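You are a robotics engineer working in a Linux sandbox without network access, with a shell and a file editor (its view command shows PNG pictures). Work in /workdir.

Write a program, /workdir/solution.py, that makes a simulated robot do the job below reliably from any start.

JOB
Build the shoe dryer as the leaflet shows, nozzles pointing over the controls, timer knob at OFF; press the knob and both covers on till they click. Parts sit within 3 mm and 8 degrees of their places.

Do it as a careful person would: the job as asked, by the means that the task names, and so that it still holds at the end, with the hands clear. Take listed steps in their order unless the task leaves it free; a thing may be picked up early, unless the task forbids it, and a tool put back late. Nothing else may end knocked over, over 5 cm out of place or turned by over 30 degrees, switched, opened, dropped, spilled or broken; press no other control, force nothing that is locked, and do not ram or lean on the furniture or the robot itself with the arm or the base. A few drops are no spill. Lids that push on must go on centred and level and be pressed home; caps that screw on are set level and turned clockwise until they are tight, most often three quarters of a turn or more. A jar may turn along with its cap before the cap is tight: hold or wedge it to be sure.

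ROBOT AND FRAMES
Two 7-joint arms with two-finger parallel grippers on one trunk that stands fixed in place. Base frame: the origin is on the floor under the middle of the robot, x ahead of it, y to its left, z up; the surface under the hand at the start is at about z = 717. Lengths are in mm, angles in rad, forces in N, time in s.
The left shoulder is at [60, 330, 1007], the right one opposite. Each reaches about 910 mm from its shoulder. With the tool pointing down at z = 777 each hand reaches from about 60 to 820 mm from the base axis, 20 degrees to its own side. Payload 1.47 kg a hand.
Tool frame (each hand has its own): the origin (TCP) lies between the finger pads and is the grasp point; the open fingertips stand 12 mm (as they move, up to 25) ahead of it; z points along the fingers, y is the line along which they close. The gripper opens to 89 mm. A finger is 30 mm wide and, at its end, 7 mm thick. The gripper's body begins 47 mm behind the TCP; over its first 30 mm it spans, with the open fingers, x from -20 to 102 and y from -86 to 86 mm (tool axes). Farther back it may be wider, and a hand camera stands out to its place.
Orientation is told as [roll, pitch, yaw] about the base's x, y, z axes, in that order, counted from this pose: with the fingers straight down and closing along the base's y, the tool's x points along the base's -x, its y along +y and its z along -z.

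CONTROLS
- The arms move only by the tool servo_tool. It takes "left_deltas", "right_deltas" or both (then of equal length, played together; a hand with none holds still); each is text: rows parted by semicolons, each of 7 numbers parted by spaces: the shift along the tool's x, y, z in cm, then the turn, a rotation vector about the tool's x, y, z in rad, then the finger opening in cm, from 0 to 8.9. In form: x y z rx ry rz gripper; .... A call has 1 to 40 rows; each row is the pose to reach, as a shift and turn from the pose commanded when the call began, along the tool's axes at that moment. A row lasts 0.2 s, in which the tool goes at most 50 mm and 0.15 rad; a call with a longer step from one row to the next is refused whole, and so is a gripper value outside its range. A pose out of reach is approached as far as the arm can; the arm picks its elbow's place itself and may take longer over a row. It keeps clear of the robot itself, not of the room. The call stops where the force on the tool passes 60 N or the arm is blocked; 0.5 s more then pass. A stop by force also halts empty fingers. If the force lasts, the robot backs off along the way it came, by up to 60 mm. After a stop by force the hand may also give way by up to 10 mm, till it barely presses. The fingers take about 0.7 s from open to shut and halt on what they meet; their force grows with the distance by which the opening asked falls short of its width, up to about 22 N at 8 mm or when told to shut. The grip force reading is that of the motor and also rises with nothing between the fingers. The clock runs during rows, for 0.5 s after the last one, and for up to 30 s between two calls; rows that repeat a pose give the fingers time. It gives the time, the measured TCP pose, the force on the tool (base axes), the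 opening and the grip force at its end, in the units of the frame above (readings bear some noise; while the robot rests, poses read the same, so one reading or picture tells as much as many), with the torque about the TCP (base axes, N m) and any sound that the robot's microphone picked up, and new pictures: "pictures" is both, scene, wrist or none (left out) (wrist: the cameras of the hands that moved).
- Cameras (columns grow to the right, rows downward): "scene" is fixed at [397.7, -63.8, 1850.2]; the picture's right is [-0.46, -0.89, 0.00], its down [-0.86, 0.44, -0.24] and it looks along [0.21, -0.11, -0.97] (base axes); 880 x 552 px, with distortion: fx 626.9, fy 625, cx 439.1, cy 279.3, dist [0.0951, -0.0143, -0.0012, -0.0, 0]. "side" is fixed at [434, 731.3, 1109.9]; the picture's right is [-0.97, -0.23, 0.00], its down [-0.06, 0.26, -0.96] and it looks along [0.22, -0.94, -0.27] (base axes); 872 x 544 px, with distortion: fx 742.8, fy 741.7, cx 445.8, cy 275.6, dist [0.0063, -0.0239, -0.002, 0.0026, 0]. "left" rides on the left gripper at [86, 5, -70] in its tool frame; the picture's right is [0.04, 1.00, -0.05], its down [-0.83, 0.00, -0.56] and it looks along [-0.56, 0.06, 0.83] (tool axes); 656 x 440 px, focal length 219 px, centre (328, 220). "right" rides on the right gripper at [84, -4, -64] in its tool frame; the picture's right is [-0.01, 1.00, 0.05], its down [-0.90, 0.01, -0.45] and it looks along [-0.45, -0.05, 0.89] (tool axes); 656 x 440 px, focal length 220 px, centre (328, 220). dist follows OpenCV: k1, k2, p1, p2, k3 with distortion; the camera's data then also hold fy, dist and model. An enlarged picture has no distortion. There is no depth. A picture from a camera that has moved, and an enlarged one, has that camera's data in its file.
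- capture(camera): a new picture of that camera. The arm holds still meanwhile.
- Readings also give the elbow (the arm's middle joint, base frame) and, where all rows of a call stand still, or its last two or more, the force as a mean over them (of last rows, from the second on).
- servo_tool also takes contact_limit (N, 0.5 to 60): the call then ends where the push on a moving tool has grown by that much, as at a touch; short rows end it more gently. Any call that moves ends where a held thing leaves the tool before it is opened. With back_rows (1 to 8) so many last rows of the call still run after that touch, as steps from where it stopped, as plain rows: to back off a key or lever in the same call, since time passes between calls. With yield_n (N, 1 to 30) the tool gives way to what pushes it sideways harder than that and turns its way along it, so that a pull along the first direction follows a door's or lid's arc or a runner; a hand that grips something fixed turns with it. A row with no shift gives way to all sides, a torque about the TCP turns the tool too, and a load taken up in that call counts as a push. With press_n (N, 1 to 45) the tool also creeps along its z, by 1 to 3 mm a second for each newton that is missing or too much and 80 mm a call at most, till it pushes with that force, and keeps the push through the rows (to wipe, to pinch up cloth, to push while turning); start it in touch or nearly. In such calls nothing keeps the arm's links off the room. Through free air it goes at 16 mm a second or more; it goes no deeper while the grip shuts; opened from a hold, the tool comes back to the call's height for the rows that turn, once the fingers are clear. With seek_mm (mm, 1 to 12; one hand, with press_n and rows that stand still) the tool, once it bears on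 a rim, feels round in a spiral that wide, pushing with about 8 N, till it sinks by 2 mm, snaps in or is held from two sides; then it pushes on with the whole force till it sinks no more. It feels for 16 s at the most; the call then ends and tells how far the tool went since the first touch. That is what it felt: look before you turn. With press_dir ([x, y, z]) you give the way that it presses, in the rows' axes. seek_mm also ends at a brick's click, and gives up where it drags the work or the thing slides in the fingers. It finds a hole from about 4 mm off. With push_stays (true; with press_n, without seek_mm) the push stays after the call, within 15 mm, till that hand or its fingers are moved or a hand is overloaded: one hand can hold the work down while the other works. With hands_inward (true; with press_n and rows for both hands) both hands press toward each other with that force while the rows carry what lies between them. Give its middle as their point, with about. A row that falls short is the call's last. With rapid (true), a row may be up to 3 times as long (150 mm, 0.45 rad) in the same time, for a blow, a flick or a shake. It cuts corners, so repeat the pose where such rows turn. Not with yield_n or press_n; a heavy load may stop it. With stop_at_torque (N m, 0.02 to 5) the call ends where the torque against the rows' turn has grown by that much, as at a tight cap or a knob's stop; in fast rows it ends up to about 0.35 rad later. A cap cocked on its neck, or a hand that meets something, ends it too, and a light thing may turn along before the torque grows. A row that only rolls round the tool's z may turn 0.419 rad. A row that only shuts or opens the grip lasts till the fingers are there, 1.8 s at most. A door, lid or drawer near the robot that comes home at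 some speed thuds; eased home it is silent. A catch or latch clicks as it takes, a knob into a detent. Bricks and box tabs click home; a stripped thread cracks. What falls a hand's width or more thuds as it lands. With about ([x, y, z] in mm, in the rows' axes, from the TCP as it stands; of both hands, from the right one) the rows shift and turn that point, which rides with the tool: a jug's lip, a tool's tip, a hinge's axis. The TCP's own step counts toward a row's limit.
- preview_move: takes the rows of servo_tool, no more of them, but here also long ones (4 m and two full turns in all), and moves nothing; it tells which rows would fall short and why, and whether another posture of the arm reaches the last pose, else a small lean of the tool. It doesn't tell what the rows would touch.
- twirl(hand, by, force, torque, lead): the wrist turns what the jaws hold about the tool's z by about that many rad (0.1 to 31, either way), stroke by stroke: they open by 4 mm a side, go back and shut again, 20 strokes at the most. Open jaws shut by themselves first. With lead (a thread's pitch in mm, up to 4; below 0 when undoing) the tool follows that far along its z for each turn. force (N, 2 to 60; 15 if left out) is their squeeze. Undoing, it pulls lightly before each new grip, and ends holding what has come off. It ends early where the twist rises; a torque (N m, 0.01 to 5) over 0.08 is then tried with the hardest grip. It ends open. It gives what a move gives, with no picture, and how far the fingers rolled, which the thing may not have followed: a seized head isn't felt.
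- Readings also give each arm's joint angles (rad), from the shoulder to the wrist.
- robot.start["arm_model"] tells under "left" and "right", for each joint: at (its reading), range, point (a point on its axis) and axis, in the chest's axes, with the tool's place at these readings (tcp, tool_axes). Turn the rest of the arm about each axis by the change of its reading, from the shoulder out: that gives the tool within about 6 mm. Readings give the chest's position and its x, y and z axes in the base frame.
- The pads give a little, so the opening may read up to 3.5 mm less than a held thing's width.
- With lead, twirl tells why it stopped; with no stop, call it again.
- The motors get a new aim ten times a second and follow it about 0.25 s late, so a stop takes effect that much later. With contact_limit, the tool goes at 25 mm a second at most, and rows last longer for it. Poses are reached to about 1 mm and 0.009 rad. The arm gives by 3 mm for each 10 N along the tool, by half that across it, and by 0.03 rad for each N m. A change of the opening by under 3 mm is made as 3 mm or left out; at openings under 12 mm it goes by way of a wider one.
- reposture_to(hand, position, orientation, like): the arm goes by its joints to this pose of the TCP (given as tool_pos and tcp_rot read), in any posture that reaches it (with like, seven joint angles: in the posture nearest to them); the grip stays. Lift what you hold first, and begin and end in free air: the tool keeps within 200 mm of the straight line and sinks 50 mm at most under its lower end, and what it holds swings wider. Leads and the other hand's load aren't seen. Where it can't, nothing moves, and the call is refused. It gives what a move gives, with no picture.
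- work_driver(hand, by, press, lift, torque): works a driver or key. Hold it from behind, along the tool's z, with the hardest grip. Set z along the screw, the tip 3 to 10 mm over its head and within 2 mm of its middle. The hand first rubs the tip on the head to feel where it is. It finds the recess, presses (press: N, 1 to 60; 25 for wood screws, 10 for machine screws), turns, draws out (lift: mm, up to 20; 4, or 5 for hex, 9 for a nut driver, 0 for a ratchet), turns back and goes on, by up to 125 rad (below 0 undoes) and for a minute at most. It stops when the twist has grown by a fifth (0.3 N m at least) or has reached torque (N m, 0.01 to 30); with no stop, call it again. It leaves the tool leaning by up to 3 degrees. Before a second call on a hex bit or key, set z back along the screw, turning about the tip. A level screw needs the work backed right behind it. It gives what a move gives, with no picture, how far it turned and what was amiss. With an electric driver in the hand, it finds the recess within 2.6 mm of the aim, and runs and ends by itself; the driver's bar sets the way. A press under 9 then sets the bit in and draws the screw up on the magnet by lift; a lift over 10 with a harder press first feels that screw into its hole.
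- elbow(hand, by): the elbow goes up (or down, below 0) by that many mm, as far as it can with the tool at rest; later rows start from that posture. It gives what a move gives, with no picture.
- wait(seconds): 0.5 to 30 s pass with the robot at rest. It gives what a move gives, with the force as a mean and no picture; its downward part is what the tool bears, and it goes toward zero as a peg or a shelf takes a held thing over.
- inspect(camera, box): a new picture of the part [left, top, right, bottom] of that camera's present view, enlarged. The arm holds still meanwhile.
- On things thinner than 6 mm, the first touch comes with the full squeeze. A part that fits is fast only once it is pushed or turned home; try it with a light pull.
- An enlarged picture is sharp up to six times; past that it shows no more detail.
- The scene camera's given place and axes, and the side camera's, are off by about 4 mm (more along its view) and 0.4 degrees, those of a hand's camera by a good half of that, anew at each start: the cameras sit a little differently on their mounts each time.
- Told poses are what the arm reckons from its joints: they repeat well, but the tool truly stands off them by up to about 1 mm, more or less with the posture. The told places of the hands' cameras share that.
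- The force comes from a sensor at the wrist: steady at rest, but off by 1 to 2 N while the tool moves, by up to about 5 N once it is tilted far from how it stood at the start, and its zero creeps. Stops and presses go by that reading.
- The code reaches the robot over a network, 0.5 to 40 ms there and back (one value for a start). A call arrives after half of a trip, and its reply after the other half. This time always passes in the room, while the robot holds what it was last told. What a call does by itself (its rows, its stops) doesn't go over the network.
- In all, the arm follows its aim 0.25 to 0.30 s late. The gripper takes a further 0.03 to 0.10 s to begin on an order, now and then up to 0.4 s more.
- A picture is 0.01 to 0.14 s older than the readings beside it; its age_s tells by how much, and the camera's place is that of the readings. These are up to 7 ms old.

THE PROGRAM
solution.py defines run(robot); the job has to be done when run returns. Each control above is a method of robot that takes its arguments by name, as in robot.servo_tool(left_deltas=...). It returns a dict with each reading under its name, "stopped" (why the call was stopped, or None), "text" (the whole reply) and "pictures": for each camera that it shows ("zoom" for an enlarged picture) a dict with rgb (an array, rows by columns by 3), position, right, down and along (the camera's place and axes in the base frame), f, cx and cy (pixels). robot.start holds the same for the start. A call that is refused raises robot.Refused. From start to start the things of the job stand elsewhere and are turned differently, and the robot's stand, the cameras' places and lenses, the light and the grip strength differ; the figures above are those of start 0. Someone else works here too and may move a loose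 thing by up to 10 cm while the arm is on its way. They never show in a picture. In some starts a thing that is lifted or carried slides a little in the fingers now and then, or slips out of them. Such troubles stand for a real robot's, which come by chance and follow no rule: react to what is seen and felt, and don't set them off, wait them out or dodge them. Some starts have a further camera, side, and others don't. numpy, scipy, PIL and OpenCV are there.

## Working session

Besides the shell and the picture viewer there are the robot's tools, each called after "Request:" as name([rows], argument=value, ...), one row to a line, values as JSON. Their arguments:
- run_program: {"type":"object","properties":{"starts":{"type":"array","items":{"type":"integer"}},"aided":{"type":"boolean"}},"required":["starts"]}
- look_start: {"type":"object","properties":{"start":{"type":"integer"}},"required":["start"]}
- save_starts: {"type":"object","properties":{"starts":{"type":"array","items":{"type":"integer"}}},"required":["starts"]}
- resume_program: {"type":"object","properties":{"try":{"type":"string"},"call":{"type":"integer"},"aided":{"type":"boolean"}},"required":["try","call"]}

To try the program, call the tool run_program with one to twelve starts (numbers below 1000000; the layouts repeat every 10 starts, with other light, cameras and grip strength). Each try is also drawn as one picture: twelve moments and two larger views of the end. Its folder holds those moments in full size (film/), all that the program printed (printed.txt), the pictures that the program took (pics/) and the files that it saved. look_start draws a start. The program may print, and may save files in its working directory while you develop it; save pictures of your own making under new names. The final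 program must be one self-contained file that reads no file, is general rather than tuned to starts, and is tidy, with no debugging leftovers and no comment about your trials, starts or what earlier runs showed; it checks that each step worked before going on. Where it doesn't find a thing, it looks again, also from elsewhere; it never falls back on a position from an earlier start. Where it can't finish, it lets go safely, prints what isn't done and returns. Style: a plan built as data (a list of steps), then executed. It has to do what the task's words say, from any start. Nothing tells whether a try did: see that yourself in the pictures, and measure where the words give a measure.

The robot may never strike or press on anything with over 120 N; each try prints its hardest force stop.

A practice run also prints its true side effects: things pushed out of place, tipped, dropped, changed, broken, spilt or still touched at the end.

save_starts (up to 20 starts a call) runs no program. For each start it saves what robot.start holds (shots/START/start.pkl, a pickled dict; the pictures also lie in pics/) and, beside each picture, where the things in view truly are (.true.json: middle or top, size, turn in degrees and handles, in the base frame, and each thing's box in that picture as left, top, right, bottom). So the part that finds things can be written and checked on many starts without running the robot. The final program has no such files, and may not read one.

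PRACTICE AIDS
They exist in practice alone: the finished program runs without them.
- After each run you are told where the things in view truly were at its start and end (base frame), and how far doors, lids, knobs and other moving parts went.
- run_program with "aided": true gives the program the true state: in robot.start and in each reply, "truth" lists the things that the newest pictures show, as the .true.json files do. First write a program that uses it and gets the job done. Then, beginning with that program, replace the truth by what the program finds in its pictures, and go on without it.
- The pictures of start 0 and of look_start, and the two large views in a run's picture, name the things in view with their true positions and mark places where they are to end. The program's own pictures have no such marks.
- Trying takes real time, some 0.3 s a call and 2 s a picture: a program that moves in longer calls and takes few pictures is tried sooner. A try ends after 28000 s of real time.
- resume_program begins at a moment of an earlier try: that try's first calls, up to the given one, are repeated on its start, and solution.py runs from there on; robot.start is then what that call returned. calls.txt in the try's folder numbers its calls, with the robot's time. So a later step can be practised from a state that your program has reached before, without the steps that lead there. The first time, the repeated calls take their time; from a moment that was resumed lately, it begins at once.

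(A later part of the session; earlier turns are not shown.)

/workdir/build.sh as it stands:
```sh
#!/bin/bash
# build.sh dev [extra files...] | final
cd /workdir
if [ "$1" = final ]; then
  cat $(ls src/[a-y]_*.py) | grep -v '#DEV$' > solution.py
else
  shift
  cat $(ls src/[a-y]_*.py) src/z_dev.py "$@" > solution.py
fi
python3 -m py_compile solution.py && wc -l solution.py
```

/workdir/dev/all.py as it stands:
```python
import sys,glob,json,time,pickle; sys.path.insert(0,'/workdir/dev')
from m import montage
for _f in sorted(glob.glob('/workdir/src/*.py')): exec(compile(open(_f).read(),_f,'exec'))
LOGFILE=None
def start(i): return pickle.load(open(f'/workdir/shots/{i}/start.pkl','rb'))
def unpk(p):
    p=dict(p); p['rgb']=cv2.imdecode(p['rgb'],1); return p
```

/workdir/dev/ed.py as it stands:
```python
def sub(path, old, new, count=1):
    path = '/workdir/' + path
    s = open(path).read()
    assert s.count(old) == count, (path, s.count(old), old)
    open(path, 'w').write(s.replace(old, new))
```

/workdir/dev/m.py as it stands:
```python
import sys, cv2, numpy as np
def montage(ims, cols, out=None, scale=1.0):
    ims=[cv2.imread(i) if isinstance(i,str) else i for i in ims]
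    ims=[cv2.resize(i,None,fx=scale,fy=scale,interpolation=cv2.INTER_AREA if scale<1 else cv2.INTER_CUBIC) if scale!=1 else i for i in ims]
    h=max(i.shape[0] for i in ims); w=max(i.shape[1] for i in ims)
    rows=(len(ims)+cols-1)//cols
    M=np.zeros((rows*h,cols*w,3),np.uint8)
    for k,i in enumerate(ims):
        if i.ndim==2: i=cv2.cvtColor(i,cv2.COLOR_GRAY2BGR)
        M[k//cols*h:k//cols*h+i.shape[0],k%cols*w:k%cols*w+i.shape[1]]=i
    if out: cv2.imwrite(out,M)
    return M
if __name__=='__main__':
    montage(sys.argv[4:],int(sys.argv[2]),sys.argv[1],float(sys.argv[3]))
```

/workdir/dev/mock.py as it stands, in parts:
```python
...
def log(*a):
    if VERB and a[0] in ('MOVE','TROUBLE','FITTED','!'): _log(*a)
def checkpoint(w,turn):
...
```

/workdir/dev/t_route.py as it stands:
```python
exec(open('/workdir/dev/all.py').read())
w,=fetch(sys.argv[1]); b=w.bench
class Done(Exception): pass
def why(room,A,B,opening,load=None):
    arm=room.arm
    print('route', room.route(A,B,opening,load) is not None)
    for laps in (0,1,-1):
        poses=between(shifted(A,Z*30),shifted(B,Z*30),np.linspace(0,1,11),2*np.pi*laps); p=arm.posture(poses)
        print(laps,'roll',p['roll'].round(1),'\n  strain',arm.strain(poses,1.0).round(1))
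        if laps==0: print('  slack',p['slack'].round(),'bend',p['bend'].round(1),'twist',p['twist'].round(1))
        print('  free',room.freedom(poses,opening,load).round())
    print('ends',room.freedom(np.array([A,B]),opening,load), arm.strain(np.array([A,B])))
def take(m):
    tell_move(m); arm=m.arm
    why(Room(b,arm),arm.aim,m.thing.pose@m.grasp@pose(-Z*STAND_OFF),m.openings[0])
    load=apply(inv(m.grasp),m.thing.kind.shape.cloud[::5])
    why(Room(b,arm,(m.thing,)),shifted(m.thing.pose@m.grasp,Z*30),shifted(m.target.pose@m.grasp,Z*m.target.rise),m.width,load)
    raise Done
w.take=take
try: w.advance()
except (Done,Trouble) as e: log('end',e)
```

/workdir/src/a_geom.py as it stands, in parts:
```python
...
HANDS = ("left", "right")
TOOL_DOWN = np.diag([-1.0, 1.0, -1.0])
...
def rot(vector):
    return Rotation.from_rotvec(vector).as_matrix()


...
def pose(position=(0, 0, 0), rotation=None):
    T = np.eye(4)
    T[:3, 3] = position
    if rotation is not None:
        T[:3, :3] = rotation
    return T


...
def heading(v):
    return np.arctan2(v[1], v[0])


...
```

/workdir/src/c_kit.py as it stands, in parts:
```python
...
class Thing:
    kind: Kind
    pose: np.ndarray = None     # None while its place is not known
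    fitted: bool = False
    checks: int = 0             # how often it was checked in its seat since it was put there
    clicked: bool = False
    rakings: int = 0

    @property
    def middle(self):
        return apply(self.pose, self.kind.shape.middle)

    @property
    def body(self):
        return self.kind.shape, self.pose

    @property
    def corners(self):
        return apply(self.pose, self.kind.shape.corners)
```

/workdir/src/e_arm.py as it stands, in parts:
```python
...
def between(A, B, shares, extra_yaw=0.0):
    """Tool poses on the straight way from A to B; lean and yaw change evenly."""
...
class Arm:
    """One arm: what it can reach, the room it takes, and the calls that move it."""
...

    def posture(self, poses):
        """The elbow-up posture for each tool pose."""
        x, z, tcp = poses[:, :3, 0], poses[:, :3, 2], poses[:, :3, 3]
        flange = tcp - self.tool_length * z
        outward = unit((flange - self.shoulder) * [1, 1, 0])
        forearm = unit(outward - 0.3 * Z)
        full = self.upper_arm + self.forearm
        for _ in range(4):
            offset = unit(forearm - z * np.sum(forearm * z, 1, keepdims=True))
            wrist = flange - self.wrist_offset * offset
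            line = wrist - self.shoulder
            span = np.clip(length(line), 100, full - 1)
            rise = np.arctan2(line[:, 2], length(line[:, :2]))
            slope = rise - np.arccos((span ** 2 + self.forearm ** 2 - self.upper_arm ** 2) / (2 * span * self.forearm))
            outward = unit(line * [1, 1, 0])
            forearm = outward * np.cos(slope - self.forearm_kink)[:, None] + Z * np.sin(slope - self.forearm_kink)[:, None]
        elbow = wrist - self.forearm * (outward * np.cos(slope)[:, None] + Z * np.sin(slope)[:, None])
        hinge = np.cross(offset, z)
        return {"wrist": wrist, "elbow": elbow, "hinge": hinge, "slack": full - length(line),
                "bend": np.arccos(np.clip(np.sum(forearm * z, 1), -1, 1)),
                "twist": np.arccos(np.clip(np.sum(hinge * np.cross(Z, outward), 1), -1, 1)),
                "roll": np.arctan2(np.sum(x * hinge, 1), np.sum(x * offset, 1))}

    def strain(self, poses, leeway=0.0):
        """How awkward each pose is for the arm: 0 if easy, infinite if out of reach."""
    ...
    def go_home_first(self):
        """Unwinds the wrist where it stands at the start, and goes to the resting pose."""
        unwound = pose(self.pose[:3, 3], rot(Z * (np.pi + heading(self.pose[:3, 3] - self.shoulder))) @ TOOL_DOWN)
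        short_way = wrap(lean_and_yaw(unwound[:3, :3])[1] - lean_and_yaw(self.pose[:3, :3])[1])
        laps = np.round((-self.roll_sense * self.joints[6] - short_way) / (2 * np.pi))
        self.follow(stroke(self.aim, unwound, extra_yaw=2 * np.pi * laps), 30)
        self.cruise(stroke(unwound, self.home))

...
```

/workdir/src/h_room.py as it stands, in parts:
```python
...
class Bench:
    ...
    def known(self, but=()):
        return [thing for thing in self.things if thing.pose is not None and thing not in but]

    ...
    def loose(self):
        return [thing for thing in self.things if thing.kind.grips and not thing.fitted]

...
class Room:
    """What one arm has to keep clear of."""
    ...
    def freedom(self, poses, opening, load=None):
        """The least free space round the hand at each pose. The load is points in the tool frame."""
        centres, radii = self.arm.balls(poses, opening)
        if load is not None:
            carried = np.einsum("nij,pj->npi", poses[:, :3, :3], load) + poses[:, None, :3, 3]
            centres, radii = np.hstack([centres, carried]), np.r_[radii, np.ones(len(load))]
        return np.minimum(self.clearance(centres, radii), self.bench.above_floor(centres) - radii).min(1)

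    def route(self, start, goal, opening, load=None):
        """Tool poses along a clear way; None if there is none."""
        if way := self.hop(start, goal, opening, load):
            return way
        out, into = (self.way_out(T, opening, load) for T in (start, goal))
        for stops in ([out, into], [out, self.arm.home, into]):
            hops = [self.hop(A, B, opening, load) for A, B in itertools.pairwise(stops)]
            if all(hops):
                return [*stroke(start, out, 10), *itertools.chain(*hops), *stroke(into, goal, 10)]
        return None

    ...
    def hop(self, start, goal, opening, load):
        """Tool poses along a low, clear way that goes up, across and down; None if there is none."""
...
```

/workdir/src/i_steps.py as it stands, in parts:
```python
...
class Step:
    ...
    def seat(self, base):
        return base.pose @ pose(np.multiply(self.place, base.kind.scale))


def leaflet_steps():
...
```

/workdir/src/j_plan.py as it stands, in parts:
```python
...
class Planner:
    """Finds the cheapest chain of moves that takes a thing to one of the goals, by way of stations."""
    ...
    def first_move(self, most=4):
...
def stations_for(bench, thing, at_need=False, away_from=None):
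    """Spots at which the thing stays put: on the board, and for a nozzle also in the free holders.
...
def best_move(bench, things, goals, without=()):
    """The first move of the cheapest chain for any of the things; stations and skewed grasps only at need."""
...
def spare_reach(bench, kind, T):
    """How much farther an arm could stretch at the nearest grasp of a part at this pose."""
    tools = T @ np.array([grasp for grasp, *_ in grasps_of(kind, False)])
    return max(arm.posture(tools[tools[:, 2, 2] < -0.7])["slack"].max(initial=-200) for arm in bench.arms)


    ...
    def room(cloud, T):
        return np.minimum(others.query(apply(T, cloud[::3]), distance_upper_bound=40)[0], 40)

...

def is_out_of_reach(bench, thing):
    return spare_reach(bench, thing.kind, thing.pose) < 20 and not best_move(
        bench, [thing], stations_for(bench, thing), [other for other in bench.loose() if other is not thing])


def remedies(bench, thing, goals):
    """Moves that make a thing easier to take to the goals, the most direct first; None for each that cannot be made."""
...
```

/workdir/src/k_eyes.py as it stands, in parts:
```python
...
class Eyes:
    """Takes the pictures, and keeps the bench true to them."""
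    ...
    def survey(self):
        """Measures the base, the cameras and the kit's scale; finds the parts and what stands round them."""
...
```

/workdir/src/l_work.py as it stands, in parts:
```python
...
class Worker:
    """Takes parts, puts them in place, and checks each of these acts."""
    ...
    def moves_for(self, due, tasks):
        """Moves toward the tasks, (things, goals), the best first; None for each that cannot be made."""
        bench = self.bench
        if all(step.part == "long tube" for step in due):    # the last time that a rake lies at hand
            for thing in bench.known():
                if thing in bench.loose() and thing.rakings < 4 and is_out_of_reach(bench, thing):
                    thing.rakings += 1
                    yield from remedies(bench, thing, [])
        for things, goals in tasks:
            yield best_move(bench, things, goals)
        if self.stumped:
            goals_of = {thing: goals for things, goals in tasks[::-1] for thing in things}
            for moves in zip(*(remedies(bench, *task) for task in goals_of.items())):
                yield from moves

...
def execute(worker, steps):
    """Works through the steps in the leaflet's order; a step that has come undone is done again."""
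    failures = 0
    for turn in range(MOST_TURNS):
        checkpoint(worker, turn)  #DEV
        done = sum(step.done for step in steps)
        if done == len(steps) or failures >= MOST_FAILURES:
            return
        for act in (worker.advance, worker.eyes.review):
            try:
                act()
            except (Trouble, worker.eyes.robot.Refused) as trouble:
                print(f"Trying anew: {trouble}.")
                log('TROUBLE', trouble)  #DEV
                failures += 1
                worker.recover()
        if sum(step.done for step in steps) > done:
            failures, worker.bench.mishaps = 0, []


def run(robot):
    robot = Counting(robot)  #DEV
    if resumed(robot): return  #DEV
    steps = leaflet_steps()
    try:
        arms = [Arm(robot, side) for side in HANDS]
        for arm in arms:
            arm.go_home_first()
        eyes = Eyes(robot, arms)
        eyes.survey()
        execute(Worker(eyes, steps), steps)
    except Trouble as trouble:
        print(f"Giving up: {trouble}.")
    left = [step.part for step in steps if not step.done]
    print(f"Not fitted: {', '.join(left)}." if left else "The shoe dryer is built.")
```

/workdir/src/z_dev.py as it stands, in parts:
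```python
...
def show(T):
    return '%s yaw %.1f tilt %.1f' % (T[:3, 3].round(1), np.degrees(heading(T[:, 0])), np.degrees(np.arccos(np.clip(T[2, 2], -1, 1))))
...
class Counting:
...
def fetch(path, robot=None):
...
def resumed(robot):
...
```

```bash
cd /workdir; sleep 575; cat v/m0.txt v/m1.txt | sed 's/ could be found and taken.//g' | grep -E "FAIL|^  |strain|the |Error|cpu [0-9]{3}" | cut -c1-220; cat v/m0.txt v/m1.txt | wc -l
```

```text
7 ok turns 32 cpu 112 cost 131 {'rake': 3, 'tip': 1, 'no nozzle': 3}
9 ok turns 31 cpu 211 cost 134 {'tip': 2, 'rake': 1, 'no nozzle': 4}
11 ok turns 31 cpu 666 cost 12 {'tip': 3, 'no nozzle': 4}
15 ok turns 31 cpu 292 cost 14 {'tip': 2, 'no cedar block': 1, 'no nozzle': 2}
18 ok turns 29 cpu 283 cost 12 {'tip': 2, 'no nozzle': 3}
19 ok turns 33 cpu 362 cost 134 {'tip': 2, 'rake': 1, 'no nozzle': 5}
25 FAIL nozzle turns 89 cpu 542 cost 149 {'no nozzle': 23}
     [([861.0, -8.0, 734.0], 0.5, 26)]
27 ok turns 29 cpu 225 cost 28 {'rake': 2, 'tip': 2, 'no nozzle': 3}
28 ok turns 28 cpu 144 cost 9 {'tip': 2, 'no nozzle': 2}
30 ok turns 28 cpu 134 cost 31 {'rake': 2, 'tip': 1, 'no nozzle': 1}
61 ok turns 31 cpu 334 cost 12 {'tip': 2, 'no nozzle': 3}
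64 ok turns 33 cpu 147 cost 25 {'rake': 1, 'tip': 1, 'no nozzle': 1}
65 ok turns 30 cpu 123 cost 14 {'rake': 1, 'tip': 1, 'no nozzle': 1}
69 ok turns 30 cpu 123 cost 134 {'rake': 1, 'tip': 1, 'no nozzle': 3}
73 ok turns 27 cpu 196 cost 11 {'tip': 2, 'no nozzle': 2}
77 ok turns 26 cpu 151 cost 12 {'rake': 1, 'tip': 2, 'no nozzle': 3}
79 ok turns 32 cpu 249 cost 134 {'tip': 2, 'rake': 1, 'no nozzle': 4}
85 FAIL nozzle turns 31 cpu 189 cost 13 {'rake': 2, 'tip': 1, 'no nozzle': 1, 'the right hand did not get there: there is no clear way.': 9}
     [([583.0, 148.0, 734.0], 0.5, 207)]
88 ok turns 26 cpu 132 cost 9 {'tip': 2, 'no nozzle': 2}
89 ok turns 31 cpu 146 cost 134 {'rake': 1, 'tip': 1, 'no nozzle': 3}
90 ok turns 28 cpu 109 cost 12 {'tip': 1, 'no nozzle': 2}
92 ok turns 31 cpu 105 cost 14 {'tip': 1, 'no nozzle': 2}
95 ok turns 30 cpu 145 cost 46 {'tip': 1, 'rake': 1, 'the nozzle cannot be put in place as it lies.': 1, 'no nozzle': 2}
98 ok turns 28 cpu 117 cost 9 {'tip': 2, 'no nozzle': 2}
61
```

```bash
cd /workdir; kill -- -$(cat /tmp/bash_jobs.1000/30204992789d/pid); export OMP_NUM_THREADS=1 OPENBLAS_NUM_THREADS=1; python3 dev/m.py v/a.png 1 0.9 v/mock25.png v/mock85.png; python3 dev/t_route.py v/mock85.pkl | cut -c1-230; (timeout 400 python3 dev/mock.py "[89]" v | grep -vE "^Trying|FITTED" | uniq | tail -n 24 | cut -c1-190 | sed -E 's/ +/ /g; s/w [0-9.]+ open.*tips \[[^]]*\]//' > v/m0.txt & timeout 400 python3 dev/mock.py "[85]" v | grep -vE "^Trying|FITTED" | uniq | tail -n 22 | cut -c1-220| sed -E 's/ +/ /g; s/w [0-9.]+ open.*tips \[[^]]*\]//' > v/m1.txt; wait); cat v/m0.txt; echo; cat v/m1.txt
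```

```text
   1 MOVE nozzle left cost 9.74 lean 20>40 w 37.78 open [54. 54.] tips [  0. -27.  56.] from [589.9 107.7 731.9] yaw -170.2 tilt 60.8 to holder [684.2 458.2 725.7] yaw 9.8 tilt 0.1 short 0.00
route True
0 roll [-1.2 -1.2 -1.2 -1.2 -1.3 -1.3 -1.4 -1.5 -1.5 -1.6 -1.7] 
  strain [0. 0. 0. 0. 0. 0. 0. 0. 0. 0. 0.]
  slack [318. 323. 325. 322. 316. 307. 294. 278. 258. 237. 213.] bend [1.5 1.4 1.3 1.2 1.  1.  0.9 0.8 0.7 0.7 0.7] twist [0.  0.  0.1 0.1 0.2 0.2 0.3 0.3 0.4 0.5 0.6]
  free [14. 14. 14. 14. 14. 14. 14. 14. 14. 14. 14.]
1 roll [-1.2 -0.6  0.   0.6  1.2  1.8  2.4  2.9 -2.8 -2.2 -1.7] 
  strain [0.  0.  0.  0.  0.  0.  0.4 inf inf 0.2 0. ]
  free [14. 14. 14. 14. 14. 14. 14. 14. 14. 14. 14.]
-1 roll [-1.2 -1.8 -2.5 -3.1  2.5  1.8  1.1  0.4 -0.3 -1.  -1.7] 
  strain [0.  0.  0.6 inf 0.6 0.  0.  0.  0.  0.  0. ]
  free [14. 14. 14. 14. 14. 14. 14. 14. 14. 14. 14.]
ends [14. 14.] [0. 0.]
route True
0 roll [-1.7 -1.4 -1.2 -0.9 -0.7 -0.4 -0.1  0.2  0.4  0.7  1.1] 
  strain [0. 0. 0. 0. 0. 0. 0. 0. 0. 0. 0.]
  slack [209. 202. 193. 182. 169. 154. 138. 120. 100.  80.  58.] bend [0.7 0.7 0.8 0.8 0.9 0.9 1.  1.1 1.2 1.2 1.3] twist [0.6 0.6 0.6 0.7 0.7 0.7 0.7 0.7 0.7 0.7 0.7]
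  free [14. 14. 14. 14.  6. 14. 14. 14. 14. 14. 14.]
1 roll [-1.7 -0.8  0.1  0.9  1.8  2.7 -2.6 -1.7 -0.8  0.1  1.1] 
  strain [0.  0.  0.  0.  0.  inf 0.9 0.  0.  0.  0. ]
  free [14. 14.  5. 14. 14. 14. 14. 14. 14. 14. 14.]
-1 roll [-1.7 -2.1 -2.4 -2.8  3.1  2.7  2.4  2.   1.7  1.4  1.1] 
  strain [0.  0.1 0.5 inf inf inf 0.4 0.1 0.  0.  0. ]
  free [14. 14. 14. 14. 14. 14. 14. 14. 14. 14. 14.]
ends [14.   11.44] [0. 0.]
   1 end 
 13 MOVE drip cup left cost 5.04 lean 30>30  from [501. 329.6 720.2] yaw -105.6 tilt 0.1 to seat [807.7 70.8 764.9] yaw 101.4 tilt 0.0 short 0
 13 MOVE drip cup left cost 4.59 lean 30>30  from [507.8 294.4 720.2] yaw -105.6 tilt 0.1 to seat [807.7 70.8 764.9] yaw 101.4 tilt 0.0 short 0
 13 MOVE drip cup right cost 7.88 lean 0>0  from [ 618.4 -300.3 712.2] yaw -153.1 tilt 0.1 to board [594.3 31.1 720.2] yaw 11.5 tilt 0.0 short 0.0
 14 MOVE drip cup left cost 4.05 lean 9>10  from [594.3 31.1 720.2] yaw 11.5 tilt 0.0 to seat [766.2 276. 764.9] yaw -78.6 tilt 0.0 short 0
 15 MOVE short tube left cost 3.12 lean 20>20  from [651.2 -42.3 720.2] yaw -16.9 tilt 0.3 to seat [793.9 139.2 767.7] yaw 101.4 tilt 0.0 short 0
 15 MOVE short tube right cost 4.43 lean 40>40  from [ 685.8 -228.9 720.2] yaw 13.3 tilt 0.3 to seat [807.7 70.8 767.7] yaw 101.4 tilt 0.0 shor
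 16 MOVE long tube left cost 3.05 lean 19>20  from [618.4 389. 720.2] yaw 40.3 tilt 0.0 to seat [780. 207.6 767.7] yaw 101.4 tilt 0.0 short 
 16 MOVE long tube left cost 2.94 lean 9>10  from [701.3 372.7 720.2] yaw 101.5 tilt 0.2 to seat [766.2 276. 767.7] yaw 101.4 tilt 0.0 short 
 18 MOVE nozzle left cost 7.08 lean 14>39  from [700.8 401.3 726.2] yaw -164.9 tilt 54.1 to holder [685.2 450.4 720.2] yaw -168.8 tilt 0.0 sho
 19 MOVE nozzle left cost 3.12 lean 20>20  from [685.2 450.4 720.2] yaw -168.8 tilt 0.0 to seat [793.9 139.2 827.4] yaw -78.6 tilt 0.0 short 0
 20 MOVE nozzle left cost 7.60 lean 10>50  from [582.1 487.4 726.4] yaw 106.8 tilt 60.8 to holder [685.2 450.4 720.2] yaw 11.2 tilt 0.0 short 
 20 MOVE nozzle left cost 3.44 lean 29>30  from [685.2 450.4 720.2] yaw 11.2 tilt 0.0 to seat [807.7 70.8 827.4] yaw -78.6 tilt 0.0 short 0
 22 MOVE nozzle right cost 10.36 lean 19>19  from [ 787.6 -196.9 726.4] yaw 101.3 tilt 60.8 to board [608.6 -38.5 726.4] yaw -168.5 tilt 60.8 sh
 22 MOVE nozzle left cost 6.98 lean 20>39  from [608.6 -38.5 726.4] yaw -168.5 tilt 60.8 to holder [685.2 450.4 720.2] yaw -168.8 tilt 0.0 short 
 23 MOVE nozzle left cost 3.12 lean 20>20  from [685.2 450.4 720.2] yaw -168.8 tilt 0.0 to seat [780. 207.6 884. ] yaw -78.6 tilt 0.0 short 0
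 25 TROUBLE no nozzle could be found and taken
 41 MOVE long tube left cost 134.33 lean 9>52  from [766.2 276. 767.7] yaw 101.4 tilt 0.0 to board [810.6 -75.1 732. ] yaw 108.8 tilt 51.6 short
 63 TROUBLE no nozzle could be found and taken
 99 MOVE nozzle right cost 17.70 lean 39>50  from [ 665.7 -123.8 758.1] yaw 103.3 tilt 130.5 to board [565.1 -19.1 732.4] yaw 56.5 tilt 84.1 sho
 117 TROUBLE no nozzle could be found and taken
 141 MOVE nozzle left cost 9.20 lean 14>56  from [565.1 -19.1 732.4] yaw 56.5 tilt 84.1 to board [591.1 41.7 731. ] yaw 11.5 tilt 63.8 short 0.00
 141 MOVE nozzle left cost 7.12 lean 10>50  from [582.3 39.9 726.4] yaw 11.5 tilt 60.8 to holder [685.2 450.4 720.2] yaw 11.2 tilt 0.0 short 0
 141 MOVE nozzle left cost 2.95 lean 9>10  from [685.2 450.4 720.2] yaw 11.2 tilt 0.0 to seat [766.2 276. 884. ] yaw -78.6 tilt 0.0 short 0
89 ok turns 31 cpu 140 cost 134 {'rake': 1, 'tip': 1}

 112 MOVE nozzle left cost 9.28 lean 23>41  from [766.6 443.9 731.9] yaw -170.4 tilt 60.8 to holder [684.2 458.2 725.7] yaw -170.2 tilt 0.1 short 0.00
 112 MOVE nozzle left cost 3.43 lean 30>30  from [684.2 458.2 725.7] yaw -170.2 tilt 0.1 to seat [796.6 74.9 832.9] yaw -80.0 tilt 0.0 short 0
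 135 MOVE nozzle right cost 13.55 lean 42>22  from [823. 0.3 731.9] yaw -7.5 tilt 60.8 to holder [ 701.6 -132.5 725.7] yaw 10.0 tilt 0.0 short 0.00
 135 MOVE nozzle right cost 6.81 lean 0>0  from [ 701.6 -132.5 725.7] yaw 10.0 tilt 0.0 to holder [ 701.6 -132.5 725.7] yaw -170.0 tilt 0.0 short 0.00
 136 MOVE nozzle right cost 6.81 lean 0>0  from [ 701.6 -132.5 725.7] yaw 10.0 tilt 0.0 to holder [ 701.6 -132.5 725.7] yaw -170.0 tilt 0.0 short 0.00
 136 MOVE nozzle left cost 3.60 lean 30>30  from [ 701.6 -132.5 725.7] yaw -170.0 tilt 0.0 to seat [772.4 212.5 889.6] yaw -80.0 tilt 0.0 short 0
 157 TROUBLE no nozzle could be found and taken
 181 MOVE nozzle right cost 10.04 lean 14>56  from [ 770.6 -148.1 737.9] yaw 49.5 tilt 84.1 to board [598.7 109.2 736.5] yaw -170.2 tilt 63.8 short 0.00
 181 TROUBLE the right hand did not get there: there is no clear way
 182 MOVE nozzle left cost 6.74 lean 20>40  from [589.9 107.7 731.9] yaw -170.2 tilt 60.8 to holder [684.2 458.2 725.7] yaw 9.8 tilt 0.1 short 0.00
 182 TROUBLE the right hand did not get there: there is no clear way
 183 TROUBLE the right hand did not get there: there is no clear way
 183 MOVE nozzle left cost 6.84 lean 30>29  from [589.9 107.7 731.9] yaw -170.2 tilt 60.8 to holder [684.2 458.2 725.7] yaw -170.2 tilt 0.1 short 0.00
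 184 TROUBLE the right hand did not get there: there is no clear way
 185 TROUBLE the right hand did not get there: there is no clear way
 185 MOVE nozzle left cost 7.73 lean 0>60  from [589.9 107.7 731.9] yaw -170.2 tilt 60.8 to holder [684.2 458.2 725.7] yaw 9.8 tilt 0.1 short 0.00
 186 TROUBLE the right hand did not get there: there is no clear way
 186 MOVE nozzle left cost 7.77 lean 50>10  from [589.9 107.7 731.9] yaw -170.2 tilt 60.8 to holder [684.2 458.2 725.7] yaw 9.8 tilt 0.1 short 0.00
 187 TROUBLE the right hand did not get there: there is no clear way
 188 TROUBLE the right hand did not get there: there is no clear way
85 FAIL nozzle turns 31 cpu 186 cost 13 {'rake': 2, 'tip': 1}
 [([583.0, 148.0, 734.0], 0.5, 207)]
```

View /workdir/v/a.png

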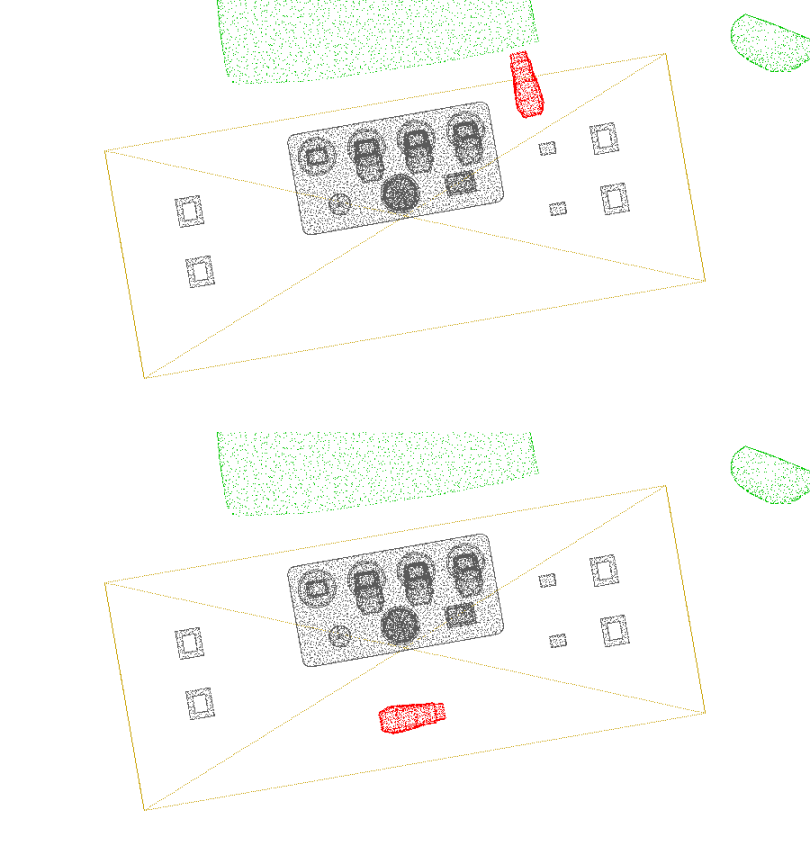

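```bash
cd /workdir; python3 - <<'E'
exec(open('/workdir/dev/all.py').read())
w,=fetch('v/mock85.pkl'); b=w.bench; arm=b.arms[1]; room=Room(b,arm)
print(show(arm.pose), arm.pose[:3,2], arm.opening)
for laps in (0,1,-1):
    poses=between(arm.pose,arm.home,np.linspace(0,1,15),2*np.pi*laps); p=arm.posture(poses)
    print(laps,'roll',p['roll'].round(1),'\n  strain',arm.strain(poses,1.0).round(1))
    if laps==0: print('  slack',p['slack'].round(),'bend',p['bend'].round(1),'twist',p['twist'].round(1))
    print('  free',room.freedom(poses,30).round())
E
```

```text
[514.9 128.1 783.2] yaw -111.7 tilt 123.4 [ 0.82 -0.16 -0.55] 28.705726907809648
0 roll [2.1 1.9 1.7 1.6 1.5 1.4 1.4 1.4 1.4 1.4 1.4 1.4 1.3 1.3 1.2] 
  strain [0.3 0.2 0.2 0.2 0.2 0.1 0.1 0.  0.  0.  0.  0.  0.  0.  0. ]
  slack [132. 166. 199. 232. 264. 295. 325. 351. 371. 384. 388. 385. 376. 362. 344.] bend [0.9 0.8 0.8 0.7 0.6 0.6 0.6 0.6 0.6 0.7 0.9 1.  1.1 1.3 1.4] twist [1.4 1.4 1.4 1.3 1.2 1.1 0.9 0.7 0.5 0.4 0.2 0.1 0.1 0.  0. ]
  free [14. 14. 14. 14. 14. 14. 14. 14. 14.  3. -1.  6. 14. 14. 14.]
1 roll [ 2.1  2.3  2.6  2.9 -3.  -2.6 -2.2 -1.7 -1.3 -0.8 -0.4  0.   0.4  0.8  1.2] 
  strain [0.3 0.5 1.  inf inf 1.  0.3 0.  0.  0.  0.  0.  0.  0.  0. ]
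  free [14. 14. 14. 14. 14. 14. 14. 14. 14.  3. -1.  6. 14. 14. 14.]
-1 roll [ 2.1  1.4  0.8  0.2 -0.3 -0.8 -1.3 -1.7 -2.2 -2.6 -3.1  2.7  2.2  1.7  1.2] 
  strain [0.3 0.2 0.2 0.2 0.2 0.1 0.1 0.  0.2 0.8 inf inf 0.2 0.  0. ]
  free [14. 14. 14. 14. 14. 14. 14. 14. 14.  3. -1.  6. 14. 14. 14.]
```

```bash
cd /workdir && python3 - <<'E'
exec(open('/workdir/dev/ed.py').read())
sub('src/h_room.py','''        for stops in ([out, into], [out, self.arm.home, into]):
            hops = [self.hop(A, B, opening, load) for A, B in itertools.pairwise(stops)]
''','''        drawn_back = [self.arm.at_ease(heading(T[:3, 3] - self.arm.shoulder)) for T in (start, goal)]
        for stops in ([], drawn_back[:1], drawn_back[1:], drawn_back):
            hops = [self.hop(A, B, opening, load) for A, B in itertools.pairwise([out, *stops, into])]
''')
sub('src/e_arm.py','''    def posture(self, poses):''','''    def at_ease(self, azimuth):
        """An easy pose, high up and half stretched out this way."""
        return pose(self.shoulder + 420 * rot(Z * azimuth)[:, 0], rot(Z * (np.pi + azimuth)) @ TOOL_DOWN)

    def posture(self, poses):''')
sub('src/j_plan.py','''def is_out_of_reach(bench, thing):
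    return spare_reach(bench, thing.kind, thing.pose) < 20 and not best_move(
        bench, [thing], stations_for(bench, thing), [other for other in bench.loose() if other is not thing])
''','''def is_stranded(bench, thing, steps):
    """Whether no hand could take the thing once all the other parts are fitted."""
    kinds, later = {other.kind.name: other.kind for other in bench.things}, copy.copy(bench)
    later.things = [other for other in bench.things if not other.kind.grips]
    later.things += [Thing(kinds[step.part], step.seat(bench.base), True) for step in steps]
    places = stations_for(later, thing, True)
    return not any(Planner(later, thing, places, (), skewed).first_move() for skewed in (False, True))
''')
sub('src/l_work.py','''        if all(step.part == "long tube" for step in due):    # the last time that a rake lies at hand
            for thing in bench.known():
                if thing in bench.loose() and thing.rakings < 4 and is_out_of_reach(bench, thing):
                    thing.rakings += 1
                    yield from remedies(bench, thing, [])
''','''        if any(step.part == "long tube" for step in due):    # once fitted, the tubes are in the way and no rake is at hand
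            for thing in bench.known():
                if thing.kind.name == "nozzle" and thing.fetches < 4 and is_stranded(bench, thing, self.steps):
                    thing.fetches += 1
                    places = stations_for(bench, thing, True)
                    yield best_move(bench, [thing], places)
                    yield from remedies(bench, thing, places)
''')
sub('src/c_kit.py','''    rakings: int = 0
''','''    fetches: int = 0            # how often it was to be brought into the open ahead of its turn
''')
sub('src/l_work.py','''            except (Trouble, worker.eyes.robot.Refused) as trouble:
''','''            except Exception as trouble:    # whatever went wrong, the hands must not stay in the work
                if not isinstance(trouble, Trouble): log('CRASH', __import__('traceback').format_exc())  #DEV
''')
s=open('src/l_work.py').read()
i=s.index('def run(robot)')
s=s[:i]+'''def look_round(robot):
    """Gives eyes that know the work place, or None."""
    arms = [Arm(robot, side) for side in HANDS]
    for arm in arms:
        arm.go_home_first()
    for _ in range(3):
        try:
            eyes = Eyes(robot, arms)
            eyes.survey()
            return eyes
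        except Exception as trouble:
            log('CRASH', __import__('traceback').format_exc())  #DEV
            print(f"Looking anew: {trouble}.")
    return None


def run(robot):
    robot = Counting(robot)  #DEV
    if resumed(robot): return  #DEV
    steps = leaflet_steps()
    if eyes := look_round(robot):
        execute(Worker(eyes, steps), steps)
    left = [step.part for step in steps if not step.done]
    print(f"Not fitted: {', '.join(left)}." if left else "The shoe dryer is built.")
'''
open('src/l_work.py','w').write(s)
sub('dev/mock.py',"a[0] in ('MOVE',","a[0] in ('CRASH','MOVE',")
E
export OMP_NUM_THREADS=1 OPENBLAS_NUM_THREADS=1; (timeout 560 python3 dev/mock.py "[85,7]" > v/m0.txt 2>&1 & timeout 560 python3 -m cProfile -o v/prof dev/mock.py "[25,88]" > v/m1.txt 2>&1; wait; cat v/m0.txt v/m1.txt); python3 -c "
import pstats; pstats.Stats('v/prof').sort_stats('cumtime').print_stats(22)" | grep -E "src/" | cut -c1-150
```

```text
85 ok turns 29 cpu 184 cost 13 {'rake': 2, 'tip': 1, 'no nozzle could be found and taken.': 1}
7 ok turns 35 cpu 135 cost 131 {'rake': 3, 'tip': 1, 'no nozzle could be found and taken.': 3}
25 ok turns 34 cpu 115 cost 230 {'rake': 3, 'no nozzle could be found and taken.': 1}
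88 ok turns 26 cpu 152 cost 9 {'tip': 2, 'no nozzle could be found and taken.': 2}
        2    0.003    0.001  270.245  135.123 /workdir/src/l_work.py:202(execute)
       60    0.004    0.000  268.368    4.473 /workdir/src/l_work.py:18(advance)
      140    0.004    0.000  254.138    1.815 /workdir/src/l_work.py:36(moves_for)
       90    0.016    0.000  205.167    2.280 /workdir/src/j_plan.py:269(best_move)
      333    0.026    0.000  205.150    0.616 /workdir/src/j_plan.py:276(<genexpr>)
      246   20.060    0.082  142.220    0.578 /workdir/src/j_plan.py:166(first_move)
     3478    0.462    0.000  118.621    0.034 /workdir/src/j_plan.py:136(check)
    13358    0.909    0.000  118.073    0.009 /workdir/src/j_plan.py:141(risk)
    14343   82.778    0.006   90.845    0.006 /workdir/src/h_room.py:128(clearance)
      246    0.306    0.001   88.599    0.360 /workdir/src/j_plan.py:100(__init__)
    41066    3.794    0.000   74.450    0.002 /workdir/src/j_plan.py:120(rough_costs)
      333    0.002    0.000   71.018    0.213 /workdir/src/j_plan.py:274(<genexpr>)
   145398   20.447    0.000   63.529    0.000 /workdir/src/e_arm.py:119(posture)
   124979    3.077    0.000   58.465    0.000 /workdir/src/e_arm.py:142(strain)
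       26    0.000    0.000   52.680    2.026 /workdir/src/j_plan.py:378(remedies)
       36    0.002    0.000   30.725    0.853 /workdir/src/j_plan.py:369(is_stranded)
```

```bash
cd /workdir && ./build.sh dev && cp -r src bak/src_09 && free -m | head -2; (for i in $(seq 1 80); do free -m | awk '/Mem/{print $3}'; sleep 20; done > v/mem.txt 2>&1 &) ; pgrep -fa mock
```

```text
2705 solution.py
               total        used        free      shared  buff/cache   available
Mem:            3983         310        3735          13         124        3673
```

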